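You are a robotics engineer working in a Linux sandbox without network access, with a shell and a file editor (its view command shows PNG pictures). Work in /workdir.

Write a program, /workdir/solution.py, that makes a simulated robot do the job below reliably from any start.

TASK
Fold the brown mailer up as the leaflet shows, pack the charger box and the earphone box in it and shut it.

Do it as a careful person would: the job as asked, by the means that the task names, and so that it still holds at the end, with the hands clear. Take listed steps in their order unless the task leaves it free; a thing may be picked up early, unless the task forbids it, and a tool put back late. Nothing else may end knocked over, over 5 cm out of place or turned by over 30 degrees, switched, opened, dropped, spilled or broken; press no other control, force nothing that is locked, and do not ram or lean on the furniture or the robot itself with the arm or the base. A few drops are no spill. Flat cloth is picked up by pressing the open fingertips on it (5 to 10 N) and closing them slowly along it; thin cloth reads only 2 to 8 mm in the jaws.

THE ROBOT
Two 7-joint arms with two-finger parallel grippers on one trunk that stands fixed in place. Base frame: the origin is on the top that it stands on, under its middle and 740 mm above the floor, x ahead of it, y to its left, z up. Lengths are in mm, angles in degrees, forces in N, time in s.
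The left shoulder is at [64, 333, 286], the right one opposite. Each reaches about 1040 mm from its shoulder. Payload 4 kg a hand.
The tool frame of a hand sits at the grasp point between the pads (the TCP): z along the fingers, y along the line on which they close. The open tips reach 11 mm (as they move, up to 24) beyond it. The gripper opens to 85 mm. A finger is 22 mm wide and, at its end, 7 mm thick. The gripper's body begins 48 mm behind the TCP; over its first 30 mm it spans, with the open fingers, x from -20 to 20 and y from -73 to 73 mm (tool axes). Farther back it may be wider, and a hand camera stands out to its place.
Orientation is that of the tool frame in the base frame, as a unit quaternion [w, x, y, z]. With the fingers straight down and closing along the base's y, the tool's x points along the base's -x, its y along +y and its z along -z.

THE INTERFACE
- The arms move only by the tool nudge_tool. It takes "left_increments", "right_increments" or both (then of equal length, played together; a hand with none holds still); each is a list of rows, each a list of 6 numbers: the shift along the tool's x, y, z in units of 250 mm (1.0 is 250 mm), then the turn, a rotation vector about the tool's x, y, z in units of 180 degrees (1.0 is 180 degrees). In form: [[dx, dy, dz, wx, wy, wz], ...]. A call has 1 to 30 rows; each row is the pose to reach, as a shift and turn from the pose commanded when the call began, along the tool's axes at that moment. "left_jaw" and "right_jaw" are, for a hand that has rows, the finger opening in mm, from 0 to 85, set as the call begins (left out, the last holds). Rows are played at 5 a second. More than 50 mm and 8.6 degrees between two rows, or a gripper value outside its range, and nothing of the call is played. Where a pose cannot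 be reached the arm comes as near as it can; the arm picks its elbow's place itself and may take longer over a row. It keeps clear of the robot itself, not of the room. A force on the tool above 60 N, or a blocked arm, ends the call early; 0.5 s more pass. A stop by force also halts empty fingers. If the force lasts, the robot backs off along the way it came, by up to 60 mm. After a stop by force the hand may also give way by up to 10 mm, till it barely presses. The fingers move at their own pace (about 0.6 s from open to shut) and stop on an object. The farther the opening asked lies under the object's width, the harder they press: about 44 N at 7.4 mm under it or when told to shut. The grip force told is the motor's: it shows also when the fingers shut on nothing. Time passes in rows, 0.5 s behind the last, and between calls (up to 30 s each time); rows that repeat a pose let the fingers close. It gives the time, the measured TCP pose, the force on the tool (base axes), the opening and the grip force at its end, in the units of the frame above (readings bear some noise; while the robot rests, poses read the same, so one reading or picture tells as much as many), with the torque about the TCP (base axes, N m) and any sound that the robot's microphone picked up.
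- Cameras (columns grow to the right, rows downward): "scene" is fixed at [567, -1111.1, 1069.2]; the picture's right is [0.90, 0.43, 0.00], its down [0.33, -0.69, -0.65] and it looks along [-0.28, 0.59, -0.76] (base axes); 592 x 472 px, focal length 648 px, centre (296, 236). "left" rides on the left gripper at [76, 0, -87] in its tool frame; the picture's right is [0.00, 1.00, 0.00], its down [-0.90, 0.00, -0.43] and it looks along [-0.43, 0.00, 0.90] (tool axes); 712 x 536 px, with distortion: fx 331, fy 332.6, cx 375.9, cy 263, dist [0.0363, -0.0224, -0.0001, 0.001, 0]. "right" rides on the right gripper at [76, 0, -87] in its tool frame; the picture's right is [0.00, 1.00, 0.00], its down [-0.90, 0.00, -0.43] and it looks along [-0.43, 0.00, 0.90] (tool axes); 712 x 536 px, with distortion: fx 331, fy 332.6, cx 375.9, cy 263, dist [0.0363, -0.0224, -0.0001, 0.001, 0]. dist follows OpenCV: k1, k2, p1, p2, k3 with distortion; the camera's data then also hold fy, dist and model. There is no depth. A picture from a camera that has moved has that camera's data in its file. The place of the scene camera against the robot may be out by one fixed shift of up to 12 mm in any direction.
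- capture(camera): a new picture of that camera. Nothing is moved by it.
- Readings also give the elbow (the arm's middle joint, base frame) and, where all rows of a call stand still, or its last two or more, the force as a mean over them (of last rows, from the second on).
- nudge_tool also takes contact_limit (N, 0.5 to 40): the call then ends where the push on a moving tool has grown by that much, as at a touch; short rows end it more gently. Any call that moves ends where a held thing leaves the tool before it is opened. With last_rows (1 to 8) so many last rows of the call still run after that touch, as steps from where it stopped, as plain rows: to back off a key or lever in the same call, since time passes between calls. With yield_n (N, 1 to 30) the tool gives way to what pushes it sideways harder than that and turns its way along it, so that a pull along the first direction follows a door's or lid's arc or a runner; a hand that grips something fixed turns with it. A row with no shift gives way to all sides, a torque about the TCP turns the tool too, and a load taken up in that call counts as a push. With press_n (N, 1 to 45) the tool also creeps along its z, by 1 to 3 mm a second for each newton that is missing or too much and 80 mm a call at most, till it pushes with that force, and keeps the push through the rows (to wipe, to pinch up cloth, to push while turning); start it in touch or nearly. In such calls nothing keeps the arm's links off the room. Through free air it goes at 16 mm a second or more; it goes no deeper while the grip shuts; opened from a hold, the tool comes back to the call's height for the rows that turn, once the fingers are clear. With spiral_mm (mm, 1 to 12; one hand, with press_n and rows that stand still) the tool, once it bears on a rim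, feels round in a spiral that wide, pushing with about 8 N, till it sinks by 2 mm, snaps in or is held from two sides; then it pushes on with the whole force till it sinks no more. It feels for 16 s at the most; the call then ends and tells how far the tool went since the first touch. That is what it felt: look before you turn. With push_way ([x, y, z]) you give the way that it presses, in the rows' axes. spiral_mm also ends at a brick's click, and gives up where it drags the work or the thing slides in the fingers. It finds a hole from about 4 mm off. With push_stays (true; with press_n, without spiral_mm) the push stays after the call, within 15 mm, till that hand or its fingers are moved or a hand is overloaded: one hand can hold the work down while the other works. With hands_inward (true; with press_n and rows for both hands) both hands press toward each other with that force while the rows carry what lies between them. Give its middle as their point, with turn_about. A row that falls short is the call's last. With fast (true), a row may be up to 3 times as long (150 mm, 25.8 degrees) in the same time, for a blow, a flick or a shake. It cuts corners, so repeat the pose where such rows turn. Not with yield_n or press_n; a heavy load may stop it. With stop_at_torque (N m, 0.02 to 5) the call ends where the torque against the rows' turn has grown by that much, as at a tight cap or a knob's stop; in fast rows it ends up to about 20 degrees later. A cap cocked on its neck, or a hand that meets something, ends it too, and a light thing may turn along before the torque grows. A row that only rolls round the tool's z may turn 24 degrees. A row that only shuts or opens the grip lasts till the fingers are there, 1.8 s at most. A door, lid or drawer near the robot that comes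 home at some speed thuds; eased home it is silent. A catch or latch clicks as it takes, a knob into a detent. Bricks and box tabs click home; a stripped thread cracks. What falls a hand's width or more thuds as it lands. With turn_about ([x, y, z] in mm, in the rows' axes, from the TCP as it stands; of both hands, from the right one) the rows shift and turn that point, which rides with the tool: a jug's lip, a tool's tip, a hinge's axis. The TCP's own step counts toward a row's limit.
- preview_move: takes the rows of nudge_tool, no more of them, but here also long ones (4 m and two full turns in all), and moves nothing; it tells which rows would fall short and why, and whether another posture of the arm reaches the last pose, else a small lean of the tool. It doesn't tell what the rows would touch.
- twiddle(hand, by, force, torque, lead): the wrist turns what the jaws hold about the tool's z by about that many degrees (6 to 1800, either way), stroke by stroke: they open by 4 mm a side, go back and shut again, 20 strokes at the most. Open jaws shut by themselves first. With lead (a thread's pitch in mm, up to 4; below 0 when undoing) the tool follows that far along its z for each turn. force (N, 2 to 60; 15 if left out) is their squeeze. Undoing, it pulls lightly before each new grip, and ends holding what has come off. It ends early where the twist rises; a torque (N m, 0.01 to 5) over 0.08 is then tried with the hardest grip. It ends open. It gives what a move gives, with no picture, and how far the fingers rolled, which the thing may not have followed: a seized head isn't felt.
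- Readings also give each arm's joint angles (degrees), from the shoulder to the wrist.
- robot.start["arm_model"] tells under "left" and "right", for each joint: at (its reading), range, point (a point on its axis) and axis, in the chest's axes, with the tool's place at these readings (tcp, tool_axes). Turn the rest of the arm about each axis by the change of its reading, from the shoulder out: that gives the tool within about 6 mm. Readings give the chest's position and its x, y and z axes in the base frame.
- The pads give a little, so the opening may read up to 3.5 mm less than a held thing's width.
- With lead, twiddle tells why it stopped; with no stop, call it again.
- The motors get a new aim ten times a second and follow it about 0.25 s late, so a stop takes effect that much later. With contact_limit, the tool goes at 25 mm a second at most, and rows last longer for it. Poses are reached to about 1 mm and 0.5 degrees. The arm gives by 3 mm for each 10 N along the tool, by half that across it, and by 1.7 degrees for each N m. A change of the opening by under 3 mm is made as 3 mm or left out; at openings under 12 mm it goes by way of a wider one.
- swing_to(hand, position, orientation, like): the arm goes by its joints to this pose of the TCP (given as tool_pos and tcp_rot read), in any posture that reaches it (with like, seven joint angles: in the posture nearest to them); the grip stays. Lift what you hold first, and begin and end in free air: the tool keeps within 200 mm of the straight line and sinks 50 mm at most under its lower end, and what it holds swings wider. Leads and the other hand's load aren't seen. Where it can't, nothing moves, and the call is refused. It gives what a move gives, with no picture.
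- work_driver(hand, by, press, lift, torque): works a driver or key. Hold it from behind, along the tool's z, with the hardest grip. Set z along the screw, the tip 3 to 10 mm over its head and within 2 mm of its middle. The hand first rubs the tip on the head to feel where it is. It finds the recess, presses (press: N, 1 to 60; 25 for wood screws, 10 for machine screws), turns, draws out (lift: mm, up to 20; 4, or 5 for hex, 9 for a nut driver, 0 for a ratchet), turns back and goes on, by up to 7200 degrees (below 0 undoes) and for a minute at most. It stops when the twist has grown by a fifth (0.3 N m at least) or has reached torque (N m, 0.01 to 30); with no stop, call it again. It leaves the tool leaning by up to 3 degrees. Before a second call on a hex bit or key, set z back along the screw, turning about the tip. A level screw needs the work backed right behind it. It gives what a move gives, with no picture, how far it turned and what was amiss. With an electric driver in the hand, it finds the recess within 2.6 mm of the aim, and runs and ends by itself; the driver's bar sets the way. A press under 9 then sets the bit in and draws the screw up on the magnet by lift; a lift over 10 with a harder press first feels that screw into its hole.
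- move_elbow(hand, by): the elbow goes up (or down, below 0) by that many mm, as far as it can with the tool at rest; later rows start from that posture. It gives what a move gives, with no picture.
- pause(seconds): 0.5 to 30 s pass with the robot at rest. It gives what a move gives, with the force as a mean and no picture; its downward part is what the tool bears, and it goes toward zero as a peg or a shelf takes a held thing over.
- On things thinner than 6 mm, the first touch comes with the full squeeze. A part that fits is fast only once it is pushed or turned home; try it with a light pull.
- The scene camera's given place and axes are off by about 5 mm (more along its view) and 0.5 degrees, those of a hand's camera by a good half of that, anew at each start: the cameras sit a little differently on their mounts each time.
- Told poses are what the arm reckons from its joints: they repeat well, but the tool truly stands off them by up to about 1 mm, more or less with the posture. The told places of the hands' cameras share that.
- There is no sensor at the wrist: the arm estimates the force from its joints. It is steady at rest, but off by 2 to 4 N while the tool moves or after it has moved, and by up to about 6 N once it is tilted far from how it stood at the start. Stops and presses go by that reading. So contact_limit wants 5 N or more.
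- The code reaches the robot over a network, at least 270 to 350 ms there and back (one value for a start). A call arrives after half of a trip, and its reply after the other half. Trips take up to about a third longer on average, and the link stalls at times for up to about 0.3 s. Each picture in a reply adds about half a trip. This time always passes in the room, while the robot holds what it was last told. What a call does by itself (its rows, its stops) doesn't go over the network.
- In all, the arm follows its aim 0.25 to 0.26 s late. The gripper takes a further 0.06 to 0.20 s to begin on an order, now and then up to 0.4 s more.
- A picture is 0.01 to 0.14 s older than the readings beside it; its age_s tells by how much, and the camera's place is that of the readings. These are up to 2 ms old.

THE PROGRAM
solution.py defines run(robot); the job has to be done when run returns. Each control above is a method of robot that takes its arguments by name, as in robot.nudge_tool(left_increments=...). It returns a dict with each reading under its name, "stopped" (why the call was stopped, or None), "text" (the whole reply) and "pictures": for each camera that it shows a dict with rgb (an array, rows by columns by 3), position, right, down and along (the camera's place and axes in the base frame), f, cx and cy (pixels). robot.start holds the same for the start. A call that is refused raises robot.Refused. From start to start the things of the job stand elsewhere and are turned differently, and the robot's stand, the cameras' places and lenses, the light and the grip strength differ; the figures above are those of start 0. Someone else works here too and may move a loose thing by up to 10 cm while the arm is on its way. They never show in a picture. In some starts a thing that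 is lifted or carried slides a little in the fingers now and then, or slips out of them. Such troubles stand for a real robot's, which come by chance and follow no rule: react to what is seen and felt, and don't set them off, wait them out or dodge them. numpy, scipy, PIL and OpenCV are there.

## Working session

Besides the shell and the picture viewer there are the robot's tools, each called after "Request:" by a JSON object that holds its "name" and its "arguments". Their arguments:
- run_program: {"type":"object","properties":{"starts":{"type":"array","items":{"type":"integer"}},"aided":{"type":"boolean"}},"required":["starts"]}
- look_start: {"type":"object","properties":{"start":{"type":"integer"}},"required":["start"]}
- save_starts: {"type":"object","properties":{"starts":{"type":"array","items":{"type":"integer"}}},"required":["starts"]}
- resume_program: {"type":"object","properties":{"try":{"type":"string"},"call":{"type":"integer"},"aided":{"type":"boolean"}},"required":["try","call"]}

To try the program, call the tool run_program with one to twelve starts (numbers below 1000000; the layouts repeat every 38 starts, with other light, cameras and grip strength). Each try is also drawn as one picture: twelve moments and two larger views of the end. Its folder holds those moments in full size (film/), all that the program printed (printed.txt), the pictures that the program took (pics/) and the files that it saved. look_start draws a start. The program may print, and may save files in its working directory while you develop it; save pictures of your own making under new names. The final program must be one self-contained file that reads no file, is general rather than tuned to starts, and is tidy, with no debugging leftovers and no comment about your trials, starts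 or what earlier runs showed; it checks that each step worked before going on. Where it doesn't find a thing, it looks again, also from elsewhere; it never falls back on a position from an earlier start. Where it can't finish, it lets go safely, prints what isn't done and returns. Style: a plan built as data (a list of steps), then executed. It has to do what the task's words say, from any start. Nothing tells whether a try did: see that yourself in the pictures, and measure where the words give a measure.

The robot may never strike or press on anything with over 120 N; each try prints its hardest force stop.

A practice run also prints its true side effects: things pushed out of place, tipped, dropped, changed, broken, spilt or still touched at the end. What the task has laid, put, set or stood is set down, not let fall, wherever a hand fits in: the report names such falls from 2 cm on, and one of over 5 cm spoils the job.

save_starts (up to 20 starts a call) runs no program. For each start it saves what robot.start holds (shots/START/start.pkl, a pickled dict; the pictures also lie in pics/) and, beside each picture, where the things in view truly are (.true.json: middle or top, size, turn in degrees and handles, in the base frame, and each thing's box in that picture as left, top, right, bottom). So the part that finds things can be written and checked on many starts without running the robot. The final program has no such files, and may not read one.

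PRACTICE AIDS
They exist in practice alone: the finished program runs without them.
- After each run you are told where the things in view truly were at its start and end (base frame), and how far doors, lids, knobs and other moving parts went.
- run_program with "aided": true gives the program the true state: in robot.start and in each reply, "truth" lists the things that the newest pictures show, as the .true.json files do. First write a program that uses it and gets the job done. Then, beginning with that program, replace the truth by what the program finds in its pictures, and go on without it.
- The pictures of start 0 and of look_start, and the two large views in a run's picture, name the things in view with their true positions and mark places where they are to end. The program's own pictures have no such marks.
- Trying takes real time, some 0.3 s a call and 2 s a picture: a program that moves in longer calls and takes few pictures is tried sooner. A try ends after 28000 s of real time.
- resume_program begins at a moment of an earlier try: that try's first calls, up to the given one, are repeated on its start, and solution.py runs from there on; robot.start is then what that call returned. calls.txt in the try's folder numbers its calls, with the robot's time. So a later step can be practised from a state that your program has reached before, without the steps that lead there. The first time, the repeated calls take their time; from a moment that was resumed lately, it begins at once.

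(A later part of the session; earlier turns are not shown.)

Request:
{"name": "run_program", "arguments": {"starts": [230,231,232,233,234,239,240,245,251,257]}}

```text
start 230: the program ran to its end; ended at 1054 s after 444 calls; force stops 0; side effects: none; picture: runs/058_start230/film.png
truly, at the start (base frame, mm): brown mailer middle [239.0, 397.0, 2.0], turned -151.0 degrees; charger box middle [516.0, 734.0, 10.0], turned 68.0 degrees; brown mailer inside top [241.0, 394.0, 3.0], turned -151.0 degrees; earphone box middle [0.0, 170.0, 9.0], turned 25.0 degrees; mailer leaflet middle [406.0, 46.0, 133.0], turned -153.0 degrees; brown mailer left inner wall middle [412.0, 495.0, 2.0], turned to 0.0 degrees (shut 90.0, open 0.0); brown mailer left wall top middle [382.0, 478.0, 2.0], turned to 0.0 degrees (shut 90.0, open 0.0); brown mailer left front ear middle [301.0, 532.0, 2.0], turned to -0.0 degrees (shut 90.0, open 0.0); brown mailer left outer wall middle [352.0, 461.0, 2.0], turned to -0.0 degrees (shut 90.0, open 0.0); brown mailer left back ear middle [386.0, 380.0, 2.0], turned to 0.0 degrees (shut 90.0, open 0.0); brown mailer tuck flap middle [364.0, 173.0, 2.0], turned to -0.0 degrees (shut 90.0, open 0.0); brown mailer front wall middle [196.0, 474.0, 2.0], turned to 0.0 degrees (shut 90.0, open 0.0); brown mailer right lid wing middle [228.0, 191.0, 2.0], turned to 0.0 degrees (shut 90.0, open 0.0); brown mailer lid middle [324.0, 245.0, 2.0], turned to -0.0 degrees (shut 90.0, open 0.0); brown mailer left lid wing middle [420.0, 299.0, 2.0], turned to 0.0 degrees (shut 90.0, open 0.0); brown mailer back wall middle [282.0, 320.0, 2.0], turned to -0.0 degrees (shut 90.0, open 0.0)
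truly, at the end (base frame, mm): brown mailer middle [367.0, 277.0, 2.0], turned 62.0 degrees; brown mailer right wall top middle [411.0, 361.0, 64.0], turned to 92.6 degrees (shut 90.0, open 0.0); mailer leaflet middle [406.0, 46.0, 133.0], turned -153.0 degrees; brown mailer back wall middle [317.0, 303.0, 33.0], turned to 90.9 degrees (shut 90.0, open 0.0); brown mailer right lid wing middle [406.0, 354.0, 39.0], turned to 90.7 degrees (shut 90.0, open 0.0); brown mailer right outer wall middle [413.0, 364.0, 33.0], turned to 89.6 degrees (shut 90.0, open 0.0); brown mailer right inner wall middle [410.0, 358.0, 33.0], turned to 86.8 degrees (shut 90.0, open 0.0); brown mailer left wall top middle [322.0, 193.0, 64.0], turned to 93.1 degrees (shut 90.0, open 0.0); brown mailer lid middle [366.0, 277.0, 62.0], turned to 91.5 degrees (shut 90.0, open 0.0); brown mailer right front ear middle [439.0, 346.0, 32.0], turned to 89.5 degrees (shut 90.0, open 0.0); brown mailer left outer wall middle [321.0, 190.0, 33.0], turned to 89.6 degrees (shut 90.0, open 0.0); brown mailer left inner wall middle [324.0, 196.0, 33.0], turned to 86.3 degrees (shut 90.0, open 0.0); brown mailer left lid wing middle [325.0, 201.0, 39.0], turned to 90.8 degrees (shut 90.0, open 0.0); brown mailer tuck flap middle [414.0, 252.0, 32.0], turned to 88.1 degrees (shut 90.0, open 0.0); brown mailer front wall middle [417.0, 250.0, 33.0], turned to 89.3 degrees (shut 90.0, open 0.0)
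truly, parts that move: brown mailer left inner wall turns from 90 (shut) to 0 (open) degrees: 0 at the start, 0 to 108.3 on the way, 86.3 at the end; brown mailer left wall top turns from 90 (shut) to 0 (open) degrees: 0 at the start, -1.2 to 98.9 on the way, 93.1 at the end; brown mailer left front ear turns from 90 (shut) to 0 (open) degrees: -0 at the start, -25.6 to 154.3 on the way, 89.5 at the end; brown mailer left outer wall turns from 90 (shut) to 0 (open) degrees: -0 at the start, -0.1 to 90 on the way, 89.6 at the end; brown mailer left back ear turns from 90 (shut) to 0 (open) degrees: 0 at the start, -46.7 to 159.9 on the way, 89.5 at the end; brown mailer tuck flap turns from 90 (shut) to 0 (open) degrees: -0 at the start, -0 to 108.9 on the way, 88.1 at the end; brown mailer front wall turns from 90 (shut) to 0 (open) degrees: 0 at the start, 0 to 145.6 on the way, 89.3 at the end; brown mailer right lid wing turns from 90 (shut) to 0 (open) degrees: 0 at the start, 0 to 155.7 on the way, 90.7 at the end
The mailer is folded, packed and shut.

start 231: the program ran to its end; ended at 1087 s after 464 calls; force stops 0; side effects: none; picture: runs/058_start231/film.png
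truly, at the start (base frame, mm): brown mailer middle [170.0, 25.0, 2.0], turned 84.0 degrees; charger box middle [253.0, -359.0, 10.0], turned 64.0 degrees; brown mailer inside top [166.0, 26.0, 3.0], turned 84.0 degrees; earphone box middle [179.0, 335.0, 9.0], turned -36.0 degrees; brown mailer right front ear middle [269.0, 135.0, 2.0], turned to -0.0 degrees (shut 90.0, open 0.0); brown mailer left front ear middle [243.0, -103.0, 2.0], turned to -0.0 degrees (shut 90.0, open 0.0); brown mailer front wall middle [257.0, 16.0, 2.0], turned to 0.0 degrees (shut 90.0, open 0.0); brown mailer right inner wall middle [191.0, 223.0, 2.0], turned to 0.0 degrees (shut 90.0, open 0.0); brown mailer right wall top middle [188.0, 189.0, 2.0], turned to 0.0 degrees (shut 90.0, open 0.0); brown mailer right outer wall middle [184.0, 154.0, 2.0], turned to -0.0 degrees (shut 90.0, open 0.0); brown mailer left outer wall middle [156.0, -104.0, 2.0], turned to -0.0 degrees (shut 90.0, open 0.0); brown mailer left wall top middle [152.0, -139.0, 2.0], turned to 0.0 degrees (shut 90.0, open 0.0); brown mailer left inner wall middle [149.0, -173.0, 2.0], turned to 0.0 degrees (shut 90.0, open 0.0)
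truly, at the end (base frame, mm): brown mailer middle [249.0, -124.0, 2.0], turned 29.0 degrees; brown mailer front wall middle [277.0, -173.0, 33.0], turned to 89.2 degrees (shut 90.0, open 0.0); brown mailer left front ear middle [181.0, -198.0, 32.0], turned to 89.5 degrees (shut 90.0, open 0.0); brown mailer left wall top middle [166.0, -170.0, 64.0], turned to 93.4 degrees (shut 90.0, open 0.0); brown mailer lid middle [249.0, -123.0, 62.0], turned to 91.2 degrees (shut 90.0, open 0.0); brown mailer left lid wing middle [173.0, -165.0, 39.0], turned to 92.6 degrees (shut 90.0, open 0.0); brown mailer right back ear middle [317.0, -50.0, 31.0], turned to 89.5 degrees (shut 90.0, open 0.0); brown mailer left inner wall middle [169.0, -168.0, 33.0], turned to 86.0 degrees (shut 90.0, open 0.0); brown mailer left outer wall middle [163.0, -172.0, 33.0], turned to 89.6 degrees (shut 90.0, open 0.0); brown mailer right wall top middle [332.0, -77.0, 64.0], turned to 94.0 degrees (shut 90.0, open 0.0); brown mailer right outer wall middle [335.0, -76.0, 33.0], turned to 89.6 degrees (shut 90.0, open 0.0); brown mailer right lid wing middle [324.0, -81.0, 39.0], turned to 91.2 degrees (shut 90.0, open 0.0); brown mailer back wall middle [222.0, -75.0, 33.0], turned to 91.2 degrees (shut 90.0, open 0.0)
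truly, parts that move: brown mailer right front ear turns from 90 (shut) to 0 (open) degrees: -0 at the start, -42.8 to 158.5 on the way, 89.5 at the end; brown mailer left front ear turns from 90 (shut) to 0 (open) degrees: -0 at the start, -42.8 to 153.5 on the way, 89.5 at the end; brown mailer front wall turns from 90 (shut) to 0 (open) degrees: 0 at the start, 0 to 150.5 on the way, 89.2 at the end; brown mailer right inner wall turns from 90 (shut) to 0 (open) degrees: 0 at the start, 0 to 109.1 on the way, 85.4 at the end; brown mailer right wall top turns from 90 (shut) to 0 (open) degrees: 0 at the start, 0 to 99.1 on the way, 94 at the end; brown mailer right outer wall turns from 90 (shut) to 0 (open) degrees: -0 at the start, -2 to 90.4 on the way, 89.6 at the end; brown mailer left outer wall turns from 90 (shut) to 0 (open) degrees: -0 at the start, -0 to 90.2 on the way, 89.6 at the end; brown mailer left wall top turns from 90 (shut) to 0 (open) degrees: 0 at the start, -1.1 to 98.9 on the way, 93.4 at the end
The mailer is folded, packed and shut.

start 232: the program ran to its end; ended at 1162 s after 479 calls; force stops 0; side effects: none; picture: runs/058_start232/film.png
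truly, at the start (base frame, mm): brown mailer middle [231.0, 289.0, 2.0], turned 59.0 degrees; charger box middle [160.0, -120.0, 10.0], turned 135.0 degrees; brown mailer inside top [228.0, 291.0, 3.0], turned 59.0 degrees; earphone box middle [89.0, 605.0, 9.0], turned -93.0 degrees; brown mailer left front ear middle [243.0, 142.0, 2.0], turned to -0.0 degrees (shut 90.0, open 0.0); brown mailer front wall middle [306.0, 244.0, 2.0], turned to 0.0 degrees (shut 90.0, open 0.0); brown mailer left outer wall middle [164.0, 178.0, 2.0], turned to -0.0 degrees (shut 90.0, open 0.0); brown mailer left wall top middle [146.0, 148.0, 2.0], turned to 0.0 degrees (shut 90.0, open 0.0); brown mailer left inner wall middle [128.0, 119.0, 2.0], turned to 0.0 degrees (shut 90.0, open 0.0); brown mailer right lid wing middle [139.0, 474.0, 2.0], turned to 0.0 degrees (shut 90.0, open 0.0); brown mailer right front ear middle [368.0, 347.0, 2.0], turned to -0.0 degrees (shut 90.0, open 0.0); brown mailer tuck flap middle [12.0, 423.0, 2.0], turned to -0.0 degrees (shut 90.0, open 0.0); brown mailer left back ear middle [95.0, 232.0, 2.0], turned to 0.0 degrees (shut 90.0, open 0.0); brown mailer right back ear middle [220.0, 437.0, 2.0], turned to 0.0 degrees (shut 90.0, open 0.0); brown mailer lid middle [82.0, 380.0, 2.0], turned to -0.0 degrees (shut 90.0, open 0.0)
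truly, at the end (base frame, mm): brown mailer middle [245.0, -45.0, 2.0], turned 29.0 degrees; brown mailer right back ear middle [313.0, 29.0, 31.0], turned to 89.5 degrees (shut 90.0, open 0.0); brown mailer right wall top middle [328.0, 2.0, 64.0], turned to 92.7 degrees (shut 90.0, open 0.0); brown mailer right outer wall middle [331.0, 4.0, 33.0], turned to 89.6 degrees (shut 90.0, open 0.0); brown mailer back wall middle [218.0, 4.0, 33.0], turned to 91.1 degrees (shut 90.0, open 0.0); brown mailer front wall middle [273.0, -94.0, 33.0], turned to 89.2 degrees (shut 90.0, open 0.0); brown mailer tuck flap middle [271.0, -92.0, 32.0], turned to 88.3 degrees (shut 90.0, open 0.0); brown mailer lid middle [245.0, -44.0, 62.0], turned to 91.3 degrees (shut 90.0, open 0.0)
truly, parts that move: brown mailer left front ear turns from 90 (shut) to 0 (open) degrees: -0 at the start, -28.1 to 157.4 on the way, 89.5 at the end; brown mailer front wall turns from 90 (shut) to 0 (open) degrees: 0 at the start, 0 to 147.1 on the way, 89.2 at the end; brown mailer left outer wall turns from 90 (shut) to 0 (open) degrees: -0 at the start, -0.1 to 90.1 on the way, 89.6 at the end; brown mailer left wall top turns from 90 (shut) to 0 (open) degrees: 0 at the start, -0.6 to 98.9 on the way, 93.1 at the end; brown mailer left inner wall turns from 90 (shut) to 0 (open) degrees: 0 at the start, -0.2 to 108.7 on the way, 86.2 at the end; brown mailer right lid wing turns from 90 (shut) to 0 (open) degrees: 0 at the start, 0 to 154.7 on the way, 91.7 at the end; brown mailer right front ear turns from 90 (shut) to 0 (open) degrees: -0 at the start, -28.1 to 153.3 on the way, 89.5 at the end; brown mailer tuck flap turns from 90 (shut) to 0 (open) degrees: -0 at the start, -0 to 117.5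 on the way, 88.3 at the end
The mailer is folded, packed and shut.

start 233: the program ran to its end; ended at 2923 s after 1391 calls; force stops 0; side effects: ml charger on the floor; picture: runs/058_start233/film.png
truly, at the start (base frame, mm): brown mailer middle [166.0, -28.0, 2.0], turned 92.0 degrees; charger box middle [210.0, -335.0, 10.0], turned -141.0 degrees; brown mailer inside top [162.0, -28.0, 3.0], turned 92.0 degrees; earphone box middle [13.0, 224.0, 9.0], turned -137.0 degrees; brown mailer right front ear middle [249.0, 95.0, 2.0], turned to -0.0 degrees (shut 90.0, open 0.0); brown mailer front wall middle [254.0, -25.0, 2.0], turned to 0.0 degrees (shut 90.0, open 0.0); brown mailer right outer wall middle [162.0, 102.0, 2.0], turned to -0.0 degrees (shut 90.0, open 0.0); brown mailer right wall top middle [161.0, 137.0, 2.0], turned to 0.0 degrees (shut 90.0, open 0.0); brown mailer left front ear middle [257.0, -145.0, 2.0], turned to -0.0 degrees (shut 90.0, open 0.0); brown mailer right inner wall middle [160.0, 171.0, 2.0], turned to 0.0 degrees (shut 90.0, open 0.0)
truly, at the end (base frame, mm): brown mailer middle [197.0, 439.0, 2.0], turned 105.0 degrees; charger box middle [251.0, -270.0, -730.0], turned 67.0 degrees; brown mailer inside top [194.0, 438.0, 3.0], turned 105.0 degrees; earphone box middle [95.0, 402.0, 9.0], turned -71.0 degrees; brown mailer tuck flap middle [158.0, 429.0, 195.0], turned to 44.0 degrees (shut 90.0, open 0.0); brown mailer right lid wing middle [112.0, 531.0, 120.0], turned to 0.2 degrees (shut 90.0, open 0.0); brown mailer lid middle [141.0, 424.0, 119.0], turned to -0.0 degrees (shut 90.0, open 0.0); brown mailer left lid wing middle [169.0, 318.0, 120.0], turned to 0.2 degrees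 (shut 90.0, open 0.0); brown mailer right front ear middle [227.0, 571.0, 31.0], turned to -13.0 degrees (shut 90.0, open 0.0); brown mailer front wall middle [253.0, 454.0, 33.0], turned to 87.7 degrees (shut 90.0, open 0.0); brown mailer right back ear middle [98.0, 532.0, 31.0], turned to -34.9 degrees (shut 90.0, open 0.0); brown mailer back wall middle [142.0, 425.0, 33.0], turned to 88.9 degrees (shut 90.0, open 0.0); brown mailer right outer wall middle [163.0, 565.0, 2.0], turned to 0.0 degrees (shut 90.0, open 0.0); brown mailer right wall top middle [154.0, 599.0, 2.0], turned to -0.0 degrees (shut 90.0, open 0.0); brown mailer right inner wall middle [145.0, 632.0, 2.0], turned to 0.0 degrees (shut 90.0, open 0.0); brown mailer left front ear middle [290.0, 341.0, 31.0], turned to -13.0 degrees (shut 90.0, open 0.0)
truly, parts that move: brown mailer right front ear turns from 90 (shut) to 0 (open) degrees: -0 at the start, -27.9 to -0 on the way, -13 at the end; brown mailer front wall turns from 90 (shut) to 0 (open) degrees: 0 at the start, 0 to 147 on the way, 87.7 at the end; brown mailer right outer wall turns from 90 (shut) to 0 (open) degrees: -0 at the start, -0 to 0.2 on the way, 0 at the end; brown mailer right wall top turns from 90 (shut) to 0 (open) degrees: 0 at the start, -0.1 to 0 on the way, -0 at the end; brown mailer left front ear turns from 90 (shut) to 0 (open) degrees: -0 at the start, -27.9 to -0 on the way, -13 at the end; brown mailer right inner wall turns from 90 (shut) to 0 (open) degrees: 0 at the start, 0 to 0 on the way, 0 at the end; brown mailer left inner wall turns from 90 (shut) to 0 (open) degrees: 0 at the start, 0 to 1.3 on the way, 0.6 at the end; brown mailer left outer wall turns from 90 (shut) to 0 (open) degrees: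 -0 at the start, -0.1 to 0.7 on the way, 0.5 at the end
Stopped: the earphone box wasn't found.  Not done: right back ear, right front ear, right outer wall, right inner wall, left back ear, left front ear, left outer wall, left inner wall, left wing, right wing, charger box, earphone box, shut

start 234: the program ran to its end; ended at 1109 s after 460 calls; force stops 0; side effects: none; picture: runs/058_start234/film.png
truly, at the start (base frame, mm): brown mailer middle [224.0, 64.0, 2.0], turned 57.0 degrees; charger box middle [18.0, -229.0, 10.0], turned 14.0 degrees; brown mailer inside top [221.0, 67.0, 3.0], turned 57.0 degrees; earphone box middle [182.0, 334.0, 9.0], turned 122.0 degrees; brown mailer front wall middle [297.0, 17.0, 2.0], turned to 0.0 degrees (shut 90.0, open 0.0); brown mailer right front ear middle [362.0, 118.0, 2.0], turned to -0.0 degrees (shut 90.0, open 0.0); brown mailer left front ear middle [231.0, -83.0, 2.0], turned to -0.0 degrees (shut 90.0, open 0.0); brown mailer right outer wall middle [295.0, 173.0, 2.0], turned to -0.0 degrees (shut 90.0, open 0.0); brown mailer right wall top middle [314.0, 203.0, 2.0], turned to 0.0 degrees (shut 90.0, open 0.0); brown mailer left outer wall middle [153.0, -45.0, 2.0], turned to -0.0 degrees (shut 90.0, open 0.0); brown mailer right inner wall middle [332.0, 231.0, 2.0], turned to 0.0 degrees (shut 90.0, open 0.0); brown mailer left wall top middle [134.0, -74.0, 2.0], turned to 0.0 degrees (shut 90.0, open 0.0); brown mailer left inner wall middle [115.0, -103.0, 2.0], turned to 0.0 degrees (shut 90.0, open 0.0); brown mailer back wall middle [150.0, 112.0, 2.0], turned to -0.0 degrees (shut 90.0, open 0.0); brown mailer right back ear middle [216.0, 212.0, 2.0], turned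 to 0.0 degrees (shut 90.0, open 0.0)
truly, at the end (base frame, mm): brown mailer middle [242.0, -122.0, 2.0], turned 28.0 degrees; brown mailer front wall middle [269.0, -172.0, 33.0], turned to 89.3 degrees (shut 90.0, open 0.0); brown mailer tuck flap middle [268.0, -169.0, 32.0], turned to 88.1 degrees (shut 90.0, open 0.0); brown mailer left front ear middle [174.0, -195.0, 32.0], turned to 89.5 degrees (shut 90.0, open 0.0); brown mailer left wall top middle [159.0, -167.0, 64.0], turned to 93.0 degrees (shut 90.0, open 0.0); brown mailer right back ear middle [311.0, -49.0, 31.0], turned to 89.5 degrees (shut 90.0, open 0.0); brown mailer lid middle [242.0, -121.0, 62.0], turned to 91.5 degrees (shut 90.0, open 0.0); brown mailer right wall top middle [326.0, -76.0, 64.0], turned to 94.1 degrees (shut 90.0, open 0.0); brown mailer left lid wing middle [166.0, -162.0, 39.0], turned to 91.0 degrees (shut 90.0, open 0.0); brown mailer left inner wall middle [162.0, -165.0, 33.0], turned to 86.4 degrees (shut 90.0, open 0.0); brown mailer left outer wall middle [156.0, -168.0, 33.0], turned to 89.6 degrees (shut 90.0, open 0.0); brown mailer right outer wall middle [329.0, -75.0, 33.0], turned to 89.6 degrees (shut 90.0, open 0.0); brown mailer right lid wing middle [318.0, -79.0, 39.0], turned to 91.2 degrees (shut 90.0, open 0.0); brown mailer back wall middle [216.0, -72.0, 33.0], turned to 90.9 degrees (shut 90.0, open 0.0)
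truly, parts that move: brown mailer front wall turns from 90 (shut) to 0 (open) degrees: 0 at the start, 0 to 146 on the way, 89.3 at the end; brown mailer right front ear turns from 90 (shut) to 0 (open) degrees: -0 at the start, -26.7 to 154.2 on the way, 89.5 at the end; brown mailer left front ear turns from 90 (shut) to 0 (open) degrees: -0 at the start, -26.7 to 154.2 on the way, 89.5 at the end; brown mailer right outer wall turns from 90 (shut) to 0 (open) degrees: -0 at the start, -1.8 to 90.4 on the way, 89.6 at the end; brown mailer right wall top turns from 90 (shut) to 0 (open) degrees: 0 at the start, 0 to 98.9 on the way, 94.1 at the end; brown mailer left outer wall turns from 90 (shut) to 0 (open) degrees: -0 at the start, -0 to 90.1 on the way, 89.6 at the end; brown mailer right inner wall turns from 90 (shut) to 0 (open) degrees: 0 at the start, 0 to 109.3 on the way, 85.2 at the end; brown mailer left wall top turns from 90 (shut) to 0 (open) degrees: 0 at the start, -1 to 99.1 on the way, 93 at the end
The mailer is folded, packed and shut.

start 239: the program ran to its end; ended at 1119 s after 501 calls; force stops 0; side effects: none; picture: runs/058_start239/film.png
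truly, at the start (base frame, mm): brown mailer middle [257.0, -313.0, 2.0], turned 114.0 degrees; charger box middle [147.0, -620.0, 10.0], turned -44.0 degrees; brown mailer inside top [253.0, -314.0, 3.0], turned 114.0 degrees; earphone box middle [42.0, -165.0, 9.0], turned -103.0 degrees; brown mailer right front ear middle [288.0, -168.0, 2.0], turned to -0.0 degrees (shut 90.0, open 0.0); brown mailer front wall middle [337.0, -278.0, 2.0], turned to 0.0 degrees (shut 90.0, open 0.0); brown mailer right outer wall middle [205.0, -194.0, 2.0], turned to -0.0 degrees (shut 90.0, open 0.0); brown mailer right wall top middle [191.0, -162.0, 2.0], turned to 0.0 degrees (shut 90.0, open 0.0); brown mailer right inner wall middle [177.0, -130.0, 2.0], turned to 0.0 degrees (shut 90.0, open 0.0); brown mailer left front ear middle [384.0, -388.0, 2.0], turned to -0.0 degrees (shut 90.0, open 0.0); brown mailer left lid wing middle [141.0, -484.0, 2.0], turned to 0.0 degrees (shut 90.0, open 0.0); brown mailer right back ear middle [129.0, -237.0, 2.0], turned to 0.0 degrees (shut 90.0, open 0.0)
truly, at the end (base frame, mm): brown mailer middle [285.0, -326.0, 2.0], turned 44.0 degrees; brown mailer inside top [282.0, -323.0, 3.0], turned 44.0 degrees; brown mailer left wall top middle [216.0, -391.0, 64.0], turned to 93.1 degrees (shut 90.0, open 0.0); brown mailer left front ear middle [239.0, -414.0, 32.0], turned to 89.5 degrees (shut 90.0, open 0.0); brown mailer left outer wall middle [214.0, -394.0, 33.0], turned to 89.6 degrees (shut 90.0, open 0.0); brown mailer left lid wing middle [221.0, -385.0, 39.0], turned to 89.3 degrees (shut 90.0, open 0.0); brown mailer left inner wall middle [219.0, -389.0, 33.0], turned to 86.2 degrees (shut 90.0, open 0.0);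 brown mailer lid middle [285.0, -325.0, 62.0], turned to 91.3 degrees (shut 90.0, open 0.0); brown mailer front wall middle [325.0, -367.0, 33.0], turned to 89.2 degrees (shut 90.0, open 0.0); brown mailer tuck flap middle [322.0, -364.0, 32.0], turned to 88.3 degrees (shut 90.0, open 0.0); brown mailer back wall middle [246.0, -285.0, 33.0], turned to 91.1 degrees (shut 90.0, open 0.0); brown mailer right wall top middle [354.0, -260.0, 64.0], turned to 93.9 degrees (shut 90.0, open 0.0); brown mailer right back ear middle [332.0, -237.0, 31.0], turned to 89.5 degrees (shut 90.0, open 0.0); brown mailer right outer wall middle [356.0, -257.0, 33.0], turned to 89.6 degrees (shut 90.0, open 0.0); brown mailer right inner wall middle [351.0, -262.0, 33.0], turned to 85.4 degrees (shut 90.0, open 0.0)
truly, parts that move: brown mailer right front ear turns from 90 (shut) to 0 (open) degrees: -0 at the start, -27.9 to 151.5 on the way, 89.5 at the end; brown mailer front wall turns from 90 (shut) to 0 (open) degrees: 0 at the start, 0 to 146.8 on the way, 89.2 at the end; brown mailer right outer wall turns from 90 (shut) to 0 (open) degrees: -0 at the start, -1.9 to 90.3 on the way, 89.6 at the end; brown mailer right wall top turns from 90 (shut) to 0 (open) degrees: 0 at the start, 0 to 98.9 on the way, 93.9 at the end; brown mailer right inner wall turns from 90 (shut) to 0 (open) degrees: 0 at the start, 0 to 110.2 on the way, 85.4 at the end; brown mailer left front ear turns from 90 (shut) to 0 (open) degrees: -0 at the start, -27.9 to 155.6 on the way, 89.5 at the end; brown mailer left lid wing turns from 90 (shut) to 0 (open) degrees: 0 at the start, -1 to 154.2 on the way, 89.3 at the end; brown mailer right back ear turns from 90 (shut) to 0 (open) degrees: 0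 at the start, -52.9 to 154.5 on the way, 89.5 at the end
The mailer is folded, packed and shut.

start 240: the program ran to its end; ended at 202 s after 95 calls; force stops 0; side effects: none; picture: runs/058_start240/film.png
truly, at the start (base frame, mm): brown mailer middle [231.0, 245.0, 2.0], turned 55.0 degrees; charger box middle [119.0, -56.0, 10.0], turned 114.0 degrees; brown mailer inside top [227.0, 247.0, 3.0], turned 55.0 degrees; earphone box middle [73.0, 760.0, 9.0], turned -111.0 degrees; brown mailer left front ear middle [232.0, 97.0, 2.0], turned to -0.0 degrees (shut 90.0, open 0.0); brown mailer front wall middle [302.0, 194.0, 2.0], turned to 0.0 degrees (shut 90.0, open 0.0); brown mailer left outer wall middle [155.0, 139.0, 2.0], turned to -0.0 degrees (shut 90.0, open 0.0); brown mailer right front ear middle [371.0, 293.0, 2.0], turned to -0.0 degrees (shut 90.0, open 0.0); brown mailer left inner wall middle [116.0, 82.0, 2.0], turned to 0.0 degrees (shut 90.0, open 0.0); brown mailer right inner wall middle [345.0, 408.0, 2.0], turned to 0.0 degrees (shut 90.0, open 0.0); brown mailer right wall top middle [326.0, 380.0, 2.0], turned to 0.0 degrees (shut 90.0, open 0.0); brown mailer right outer wall middle [306.0, 351.0, 2.0], turned to -0.0 degrees (shut 90.0, open 0.0); brown mailer left back ear middle [91.0, 197.0, 2.0], turned to 0.0 degrees (shut 90.0, open 0.0); brown mailer back wall middle [159.0, 296.0, 2.0], turned to -0.0 degrees (shut 90.0, open 0.0); brown mailer right back ear middle [229.0, 393.0, 2.0], turned to 0.0 degrees (shut 90.0, open 0.0); brown mailer right lid wing middle [151.0, 436.0, 2.0], turned to 0.0 degrees (shut 90.0, open 0.0)
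truly, at the end (base frame, mm): brown mailer middle [259.0, 310.0, 2.0], turned 55.0 degrees; charger box middle [119.0, -56.0, 10.0], turned 114.0 degrees; brown mailer inside top [256.0, 312.0, 3.0], turned 55.0 degrees; earphone box middle [73.0, 760.0, 9.0], turned -111.0 degrees; brown mailer front wall middle [331.0, 259.0, 2.0], turned to 0.1 degrees (shut 90.0, open 0.0); brown mailer left front ear middle [260.0, 162.0, 2.0], turned to 0.0 degrees (shut 90.0, open 0.0); brown mailer left outer wall middle [184.0, 204.0, 2.0], turned to -0.0 degrees (shut 90.0, open 0.0); brown mailer right front ear middle [399.0, 357.0, 2.0], turned to 0.0 degrees (shut 90.0, open 0.0); brown mailer left wall top middle [163.0, 175.0, 2.0], turned to 0.0 degrees (shut 90.0, open 0.0); brown mailer back wall middle [187.0, 361.0, 2.0], turned to -0.1 degrees (shut 90.0, open 0.0); brown mailer right outer wall middle [334.0, 416.0, 2.0], turned to -0.0 degrees (shut 90.0, open 0.0); brown mailer left inner wall middle [144.0, 148.0, 2.0], turned to 0.0 degrees (shut 90.0, open 0.0); brown mailer left back ear middle [119.0, 262.0, 2.0], turned to 0.4 degrees (shut 90.0, open 0.0); brown mailer right wall top middle [355.0, 444.0, 2.0], turned to 0.0 degrees (shut 90.0, open 0.0); brown mailer right back ear middle [258.0, 458.0, 2.0], turned to 0.4 degrees (shut 90.0, open 0.0); brown mailer right inner wall middle [374.0, 472.0, 2.0], turned to 0.0 degrees (shut 90.0, open 0.0)
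truly, parts that move: brown mailer left front ear turns from 90 (shut) to 0 (open) degrees: -0 at the start, -0 to -0 on the way, 0 at the end; brown mailer front wall turns from 90 (shut) to 0 (open) degrees: 0 at the start, 0 to 0.1 on the way, 0.1 at the end; brown mailer left outer wall turns from 90 (shut) to 0 (open) degrees: -0 at the start, -0 to -0 on the way, -0 at the end; brown mailer right front ear turns from 90 (shut) to 0 (open) degrees: -0 at the start, -0 to -0 on the way, 0 at the end; brown mailer left inner wall turns from 90 (shut) to 0 (open) degrees: 0 at the start, 0 to 0 on the way, 0 at the end; brown mailer right inner wall turns from 90 (shut) to 0 (open) degrees: 0 at the start, 0 to 0 on the way, 0 at the end; brown mailer right wall top turns from 90 (shut) to 0 (open) degrees: 0 at the start, 0 to 0.1 on the way, 0 at the end; brown mailer right outer wall turns from 90 (shut) to 0 (open) degrees: -0 at the start, -0 to 0.1 on the way, -0 at the end
Stopped: there is no place within reach at which to go on.  Not done: front wall, lid, back wall, right back ear, right front ear, right outer wall, right inner wall, left back ear, left front ear, left outer wall, left inner wall, left wing, right wing, charger box, earphone box, shut

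start 245: the program ran to its end; ended at 1109 s after 460 calls; force stops 0; side effects: none; picture: runs/058_start245/film.png
truly, at the start (base frame, mm): brown mailer middle [188.0, -275.0, 2.0], turned 86.0 degrees; charger box middle [268.0, -619.0, 10.0], turned 10.0 degrees; brown mailer inside top [184.0, -275.0, 3.0], turned 86.0 degrees; earphone box middle [112.0, 135.0, 9.0], turned 92.0 degrees; brown mailer right front ear middle [284.0, -163.0, 2.0], turned to -0.0 degrees (shut 90.0, open 0.0); brown mailer right inner wall middle [204.0, -77.0, 2.0], turned to 0.0 degrees (shut 90.0, open 0.0); brown mailer right wall top middle [201.0, -111.0, 2.0], turned to 0.0 degrees (shut 90.0, open 0.0); brown mailer right outer wall middle [199.0, -146.0, 2.0], turned to -0.0 degrees (shut 90.0, open 0.0); brown mailer front wall middle [276.0, -282.0, 2.0], turned to 0.0 degrees (shut 90.0, open 0.0); brown mailer right back ear middle [111.0, -149.0, 2.0], turned to 0.0 degrees (shut 90.0, open 0.0); brown mailer left inner wall middle [173.0, -474.0, 2.0], turned to 0.0 degrees (shut 90.0, open 0.0); brown mailer back wall middle [100.0, -269.0, 2.0], turned to -0.0 degrees (shut 90.0, open 0.0); brown mailer left wall top middle [176.0, -440.0, 2.0], turned to 0.0 degrees (shut 90.0, open 0.0); brown mailer right lid wing middle [23.0, -152.0, 2.0], turned to 0.0 degrees (shut 90.0, open 0.0)
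truly, at the end (base frame, mm): brown mailer middle [286.0, -325.0, 2.0], turned 44.0 degrees; brown mailer lid middle [286.0, -325.0, 62.0], turned to 91.2 degrees (shut 90.0, open 0.0); brown mailer right wall top middle [354.0, -259.0, 64.0], turned to 93.6 degrees (shut 90.0, open 0.0); brown mailer front wall middle [326.0, -366.0, 33.0], turned to 89.2 degrees (shut 90.0, open 0.0); brown mailer tuck flap middle [324.0, -364.0, 32.0], turned to 88.3 degrees (shut 90.0, open 0.0); brown mailer left wall top middle [218.0, -392.0, 64.0], turned to 93.0 degrees (shut 90.0, open 0.0); brown mailer right lid wing middle [348.0, -264.0, 39.0], turned to 90.3 degrees (shut 90.0, open 0.0); brown mailer right front ear middle [377.0, -282.0, 32.0], turned to 89.5 degrees (shut 90.0, open 0.0); brown mailer right inner wall middle [352.0, -261.0, 33.0], turned to 85.8 degrees (shut 90.0, open 0.0); brown mailer left lid wing middle [223.0, -385.0, 39.0], turned to 90.0 degrees (shut 90.0, open 0.0); brown mailer right outer wall middle [357.0, -256.0, 33.0], turned to 89.6 degrees (shut 90.0, open 0.0); brown mailer back wall middle [247.0, -285.0, 33.0], turned to 91.2 degrees (shut 90.0, open 0.0); brown mailer left inner wall middle [221.0, -389.0, 33.0], turned to 86.3 degrees (shut 90.0, open 0.0); brown mailer left outer wall middle [216.0, -394.0, 33.0], turned to 89.6 degrees (shut 90.0, open 0.0); brown mailer right back ear middle [333.0, -237.0, 31.0], turned to 89.5 degrees (shut 90.0, open 0.0)
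truly, parts that move: brown mailer right front ear turns from 90 (shut) to 0 (open) degrees: -0 at the start, -45.7 to 158.5 on the way, 89.5 at the end; brown mailer right inner wall turns from 90 (shut) to 0 (open) degrees: 0 at the start, 0 to 109 on the way, 85.8 at the end; brown mailer right wall top turns from 90 (shut) to 0 (open) degrees: 0 at the start, 0 to 98.5 on the way, 93.6 at the end; brown mailer right outer wall turns from 90 (shut) to 0 (open) degrees: -0 at the start, -1.3 to 90.4 on the way, 89.6 at the end; brown mailer front wall turns from 90 (shut) to 0 (open) degrees: 0 at the start, 0 to 151.3 on the way, 89.2 at the end; brown mailer right back ear turns from 90 (shut) to 0 (open) degrees: 0 at the start, -55 to 156.1 on the way, 89.5 at the end; brown mailer left inner wall turns from 90 (shut) to 0 (open) degrees: 0 at the start, -0.1 to 109 on the way, 86.3 at the end; brown mailer back wall turns from 90 (shut) to 0 (open) degrees: -0 at the start, -0.1 to 155 on the way, 91.2 at the end
The mailer is folded, packed and shut.

start 251: the program ran to its end; ended at 1123 s after 489 calls; force stops 0; side effects: none; picture: runs/058_start251/film.png
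truly, at the start (base frame, mm): brown mailer middle [110.0, -161.0, 2.0], turned -106.0 degrees; charger box middle [146.0, 201.0, 10.0], turned 133.0 degrees; brown mailer inside top [114.0, -162.0, 3.0], turned -106.0 degrees; earphone box middle [5.0, -448.0, 9.0], turned -59.0 degrees; mailer leaflet middle [517.0, -159.0, 133.0], turned -102.0 degrees; brown mailer right lid wing middle [247.0, -315.0, 2.0], turned to 0.0 degrees (shut 90.0, open 0.0); brown mailer tuck flap middle [357.0, -232.0, 2.0], turned to -0.0 degrees (shut 90.0, open 0.0); brown mailer right back ear middle [160.0, -300.0, 2.0], turned to 0.0 degrees (shut 90.0, open 0.0); brown mailer lid middle [277.0, -209.0, 2.0], turned to -0.0 degrees (shut 90.0, open 0.0); brown mailer left lid wing middle [308.0, -103.0, 2.0], turned to 0.0 degrees (shut 90.0, open 0.0); brown mailer right inner wall middle [54.0, -352.0, 2.0], turned to 0.0 degrees (shut 90.0, open 0.0); brown mailer right outer wall middle [74.0, -286.0, 2.0], turned to -0.0 degrees (shut 90.0, open 0.0); brown mailer back wall middle [194.0, -185.0, 2.0], turned to -0.0 degrees (shut 90.0, open 0.0); brown mailer left back ear middle [226.0, -69.0, 2.0], turned to 0.0 degrees (shut 90.0, open 0.0)
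truly, at the end (base frame, mm): brown mailer middle [374.0, 195.0, 2.0], turned 61.0 degrees; brown mailer lid middle [373.0, 196.0, 62.0], turned to 91.2 degrees (shut 90.0, open 0.0); brown mailer left wall top middle [327.0, 112.0, 64.0], turned to 94.3 degrees (shut 90.0, open 0.0); brown mailer right wall top middle [420.0, 279.0, 64.0], turned to 93.2 degrees (shut 90.0, open 0.0); brown mailer back wall middle [325.0, 223.0, 33.0], turned to 91.2 degrees (shut 90.0, open 0.0); brown mailer left lid wing middle [331.0, 120.0, 39.0], turned to 91.6 degrees (shut 90.0, open 0.0); brown mailer right lid wing middle [415.0, 271.0, 39.0], turned to 91.3 degrees (shut 90.0, open 0.0); brown mailer tuck flap middle [421.0, 169.0, 32.0], turned to 88.3 degrees (shut 90.0, open 0.0); brown mailer front wall middle [423.0, 168.0, 33.0], turned to 89.2 degrees (shut 90.0, open 0.0); brown mailer left inner wall middle [329.0, 116.0, 33.0], turned to 85.0 degrees (shut 90.0, open 0.0); brown mailer right inner wall middle [418.0, 275.0, 33.0], turned to 86.2 degrees (shut 90.0, open 0.0); brown mailer left outer wall middle [326.0, 109.0, 33.0], turned to 89.6 degrees (shut 90.0, open 0.0); brown mailer right back ear middle [393.0, 294.0, 31.0], turned to 89.5 degrees (shut 90.0, open 0.0); brown mailer right outer wall middle [421.0, 282.0, 33.0], turned to 89.6 degrees (shut 90.0, open 0.0); brown mailer left front ear middle [355.0, 97.0, 32.0], turned to 89.5 degrees (shut 90.0, open 0.0); brown mailer right front ear middle [448.0, 263.0, 32.0], turned to 89.5 degrees (shut 90.0, open 0.0)
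truly, parts that move: brown mailer right lid wing turns from 90 (shut) to 0 (open) degrees: 0 at the start, 0 to 155.6 on the way, 91.3 at the end; brown mailer tuck flap turns from 90 (shut) to 0 (open) degrees: -0 at the start, -0 to 116.2 on the way, 88.3 at the end; brown mailer right back ear turns from 90 (shut) to 0 (open) degrees: 0 at the start, -55.8 to 153.8 on the way, 89.5 at the end; brown mailer lid turns from 90 (shut) to 0 (open) degrees: -0 at the start, -4.7 to 91.3 on the way, 91.2 at the end; brown mailer left lid wing turns from 90 (shut) to 0 (open) degrees: 0 at the start, -1.5 to 154.6 on the way, 91.6 at the end; brown mailer right inner wall turns from 90 (shut) to 0 (open) degrees: 0 at the start, 0 to 109.5 on the way, 86.2 at the end; brown mailer right outer wall turns from 90 (shut) to 0 (open) degrees: -0 at the start, -0.3 to 90.3 on the way, 89.6 at the end; brown mailer back wall turns from 90 (shut) to 0 (open) degrees: -0 at the start, -0.1 to 155.2 on the way, 91.2 at the end
The mailer is folded, packed and shut.

start 257: the program ran to its end; ended at 1012 s after 431 calls; force stops 0; side effects: none; picture: runs/058_start257/film.png
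truly, at the start (base frame, mm): brown mailer middle [225.0, -241.0, 2.0], turned 53.0 degrees; charger box middle [16.0, 129.0, 10.0], turned -28.0 degrees; brown mailer inside top [222.0, -239.0, 3.0], turned 53.0 degrees; earphone box middle [212.0, -519.0, 9.0], turned -175.0 degrees; mailer leaflet middle [566.0, -86.0, 133.0], turned -91.0 degrees; brown mailer right inner wall middle [346.0, -83.0, 2.0], turned to 0.0 degrees (shut 90.0, open 0.0); brown mailer right front ear middle [367.0, -199.0, 2.0], turned to -0.0 degrees (shut 90.0, open 0.0); brown mailer right wall top middle [325.0, -110.0, 2.0], turned to 0.0 degrees (shut 90.0, open 0.0); brown mailer right outer wall middle [304.0, -138.0, 2.0], turned to -0.0 degrees (shut 90.0, open 0.0); brown mailer left front ear middle [221.0, -389.0, 2.0], turned to -0.0 degrees (shut 90.0, open 0.0); brown mailer right back ear middle [229.0, -93.0, 2.0], turned to 0.0 degrees (shut 90.0, open 0.0); brown mailer front wall middle [294.0, -295.0, 2.0], turned to 0.0 degrees (shut 90.0, open 0.0)
truly, at the end (base frame, mm): brown mailer middle [321.0, -319.0, 2.0], turned 73.0 degrees; brown mailer left wall top middle [293.0, -410.0, 64.0], turned to 93.2 degrees (shut 90.0, open 0.0); brown mailer left outer wall middle [292.0, -413.0, 33.0], turned to 89.6 degrees (shut 90.0, open 0.0); brown mailer left lid wing middle [294.0, -402.0, 39.0], turned to 90.2 degrees (shut 90.0, open 0.0); brown mailer lid middle [320.0, -319.0, 62.0], turned to 91.5 degrees (shut 90.0, open 0.0); brown mailer back wall middle [267.0, -303.0, 33.0], turned to 90.9 degrees (shut 90.0, open 0.0); brown mailer right wall top middle [348.0, -228.0, 64.0], turned to 92.8 degrees (shut 90.0, open 0.0); brown mailer tuck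 flap middle [372.0, -335.0, 32.0], turned to 88.1 degrees (shut 90.0, open 0.0); brown mailer front wall middle [375.0, -335.0, 33.0], turned to 89.3 degrees (shut 90.0, open 0.0); brown mailer right back ear middle [319.0, -219.0, 31.0], turned to 89.5 degrees (shut 90.0, open 0.0); brown mailer right outer wall middle [349.0, -225.0, 33.0], turned to 89.6 degrees (shut 90.0, open 0.0); brown mailer right inner wall middle [347.0, -231.0, 33.0], turned to 86.5 degrees (shut 90.0, open 0.0); mailer leaflet middle [566.0, -86.0, 133.0], turned -91.0 degrees
truly, parts that move: brown mailer right inner wall turns from 90 (shut) to 0 (open) degrees: 0 at the start, 0 to 108.6 on the way, 86.5 at the end; brown mailer right front ear turns from 90 (shut) to 0 (open) degrees: -0 at the start, -35.1 to 156.3 on the way, 89.5 at the end; brown mailer right wall top turns from 90 (shut) to 0 (open) degrees: 0 at the start, 0 to 98.8 on the way, 92.8 at the end; brown mailer right outer wall turns from 90 (shut) to 0 (open) degrees: -0 at the start, -0 to 90.4 on the way, 89.6 at the end; brown mailer left front ear turns from 90 (shut) to 0 (open) degrees: -0 at the start, -35.1 to 155 on the way, 89.5 at the end; brown mailer right back ear turns from 90 (shut) to 0 (open) degrees: 0 at the start, -52.1 to 157.1 on the way, 89.5 at the end; brown mailer front wall turns from 90 (shut) to 0 (open) degrees: 0 at the start, 0 to 148.7 on the way, 89.3 at the end; brown mailer right lid wing turns from 90 (shut) to 0 (open) degrees: 0 at the start, 0 to 157.3 on the way, 93.1 at the end
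The mailer is folded, packed and shut.
```

```bash
cd /workdir; ls runs/058_start233 runs/058_start233/film; ls runs/058_start233/pics | wc -l; ls runs/058_start233/pics | head -100 | tr '\n' ' '; head -150 runs/058_start233/calls.txt | awk '{printf "%s:%s:%s ",$1,$2,substr($4,1,3)}'; cat src/p4_planner.py | sed -n 1,453p | grep -n "def "
```

```text
runs/058_start233:
calls.txt
film
film.png
pics
printed.txt
solution.py

runs/058_start233/film:
00_0s.png
01_2100s.png
02_2376s.png
03_2490s.png
04_2580s.png
05_2663s.png
06_2716s.png
07_2804s.png
08_2825s.png
09_2849s.png
10_2895s.png
11_2923s.png
1122
000_left.json 000_left.png 000_right.json 000_right.png 000_scene.json 000_scene.png 005_scene.json 005_scene.png 006_left.json 006_left.png 007_right.json 007_right.png 009_scene.json 009_scene.png 010_left.json 010_left.png 011_right.json 011_right.png 015_left.json 015_left.png 020_left.json 020_left.png 027_right.json 027_right.png 032_right.json 032_right.png 044_scene.json 044_scene.png 045_left.json 045_left.png 055_scene.json 055_scene.png 056_left.json 056_left.png 057_right.json 057_right.png 072_scene.json 072_scene.png 073_left.json 073_left.png 088_scene.json 088_scene.png 089_left.json 089_left.png 1000_scene.json 1000_scene.png 1001_left.json 1001_left.png 1005_scene.json 1005_scene.png 1006_right.json 1006_right.png 1008_scene.json 1008_scene.png 1009_right.json 1009_right.png 1016_scene.json 1016_scene.png 1017_left.json 1017_left.png 1021_scene.json 1021_scene.png 1022_left.json 1022_left.png 1026_scene.json 1026_scene.png 1027_right.json 1027_right.png 102_scene.json 102_scene.png 1032_scene.json 1032_scene.png 1033_right.json 1033_right.png 1038_scene.json 1038_scene.png 1039_right.json 1039_right.png 103_left.json 103_left.png 1044_scene.json 1044_scene.png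 1045_right.json 1045_right.png 104_right.json 104_right.png 1050_scene.json 1050_scene.png 1051_left.json 1051_left.png 1053_scene.json 1053_scene.png 1054_left.json 1054_left.png 1056_scene.json 1056_scene.png 1057_left.json 1057_left.png 1060_scene.json 1060_scene.png 1:4.7:nud 2:9.3:nud 3:12.2:swi 4:12.5:cap 5:12.9:cap 6:13.4:cap 7:17.2:nud 8:17.5:cap 9:18.0:cap 10:18.4:cap 11:23.1:nud 12:24.4:mov 13:24.7:cap 14:29.8:nud 15:31.6:nud 16:34.2:mov 17:34.5:cap 18:39.8:nud 19:40.9:nud 20:43.4:nud 21:45.0:mov 22:45.3:cap 23:50.4:nud 24:52.2:nud 25:54.8:mov 26:55.1:cap 27:88.6:nud 28:91.8:nud 29:93.4:nud 30:95.1:nud 31:96.3:nud 32:98.3:nud 33:99.9:nud 34:101.9:nud 35:102.2:cap 36:102.7:cap 37:111.3:nud 38:113.7:nud 39:115.9:nud 40:117.7:nud 41:119.7:nud 42:121.4:nud 43:123.8:nud 44:124.1:cap 45:124.6:cap 46:125.0:cap 47:126.8:nud 48:128.8:nud 49:133.1:nud 50:134.7:nud 51:137.1:nud 52:141.5:nud 53:142.7:nud 54:143.7:nud 55:156.5:pau 56:159.7:nud 57:161.8:nud 58:162.1:cap 59:162.5:cap 60:166.8:nud 61:168.9:nud 62:172.4:nud 63:174.9:swi 64:177.5:nud 65:178.9:mov 66:180.8:nud 67:182.2:nud 68:187.2:nud 69:193.1:nud 70:194.1:nud 71:194.6:cap 72:195.1:cap 73:198.3:nud 74:200.4:nud 75:207.1:nud 76:211.7:nud 77:213.5:nud 78:215.5:nud 79:217.6:nud 80:218.6:nud 81:223.2:nud 82:225.3:mov 83:225.6:cap 84:226.2:cap 85:226.6:cap 86:228.4:nud 87:230.4:nud 88:234.7:nud 89:236.1:nud 90:238.1:nud 91:242.5:nud 92:243.5:nud 93:246.9:nud 94:249.0:nud 95:249.3:cap 96:249.8:cap 97:253.3:nud 98:254.7:nud 99:261.4:nud 100:265.8:nud 101:267.6:nud 102:270.2:nud 103:272.3:nud 104:275.8:nud 105:276.1:cap 106:276.6:cap 107:277.1:cap 108:279.6:nud 109:281.1:nud 110:286.3:nud 111:291.1:pau 112:293.7:nud 113:295.6:nud 114:297.2:nud 115:300.3:nud 116:300.7:cap 117:301.1:cap 118:305.0:nud 119:306.5:nud 120:309.2:nud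 121:311.1:nud 122:313.1:nud 123:314.9:nud 124:320.2:nud 125:320.5:cap 126:321.0:cap 127:321.5:cap 128:323.5:nud 129:327.3:nud 130:328.5:nud 131:329.5:nud 132:352.3:pau 133:355.9:nud 134:359.8:nud 135:363.4:nud 136:363.7:cap 137:364.1:cap 138:372.6:nud 139:373.6:nud 140:376.2:swi 141:376.5:cap 142:384.0:nud 143:385.4:nud 144:390.7:nud 145:392.5:nud 146:393.9:nud 147:397.1:nud 148:404.1:nud 149:411.6:nud 150:411.9:cap 14:def in_chunks(function, items, size):
19:def footing(folds):
24:def lying_room(scene, places, points, feet):
28:    def room(some):
37:def swept_card(step):
44:def best_ways(scene, step, places, held=None):
46:    def best(some):
83:def cramped(scene, step):
87:def cost_of(room):
91:def within_reach(scene):
96:def outlook(scene, steps):
108:def handles(folds):
115:def drag_room(scene, hand, grip, places, points):
120:def between(start, end, step=20.0, turn=6.0):
125:def plan_drag(scene, costs):
170:def straightened(scene, hand, grip, way, points):
189:def plan_shove(scene, step):
203:def rest_poses(scene, hand, start):
214:def air_room(scene, hand, poses, other, load=None):
236:    def __init__(self, scene, hand, ends, other, load):
242:    def spare(self, poses, margin):
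249:    def passes(self, keys, margin):
253:    def strewn(self, count):
262:    def shortest(self, margin, count):
282:    def groped(self, margin, count):
301:    def tautened(self, keys, margin):
309:def chain_from(node, previous):
316:def plan_route(scene, hand, start, goal, other, load=None, wanted=None):
334:def grip_room(scene, hand, name, grips, places=None):
349:def packing_room(scene, hand, name):
354:def footprint(step, place):
362:def trail(folds, places):
369:def ground_needed(scene, steps, costs):
384:def plan_parking(scene, name, ground, packer=None):
419:def plan_views(scene, hand, start, other, targets, unlike=()):
```

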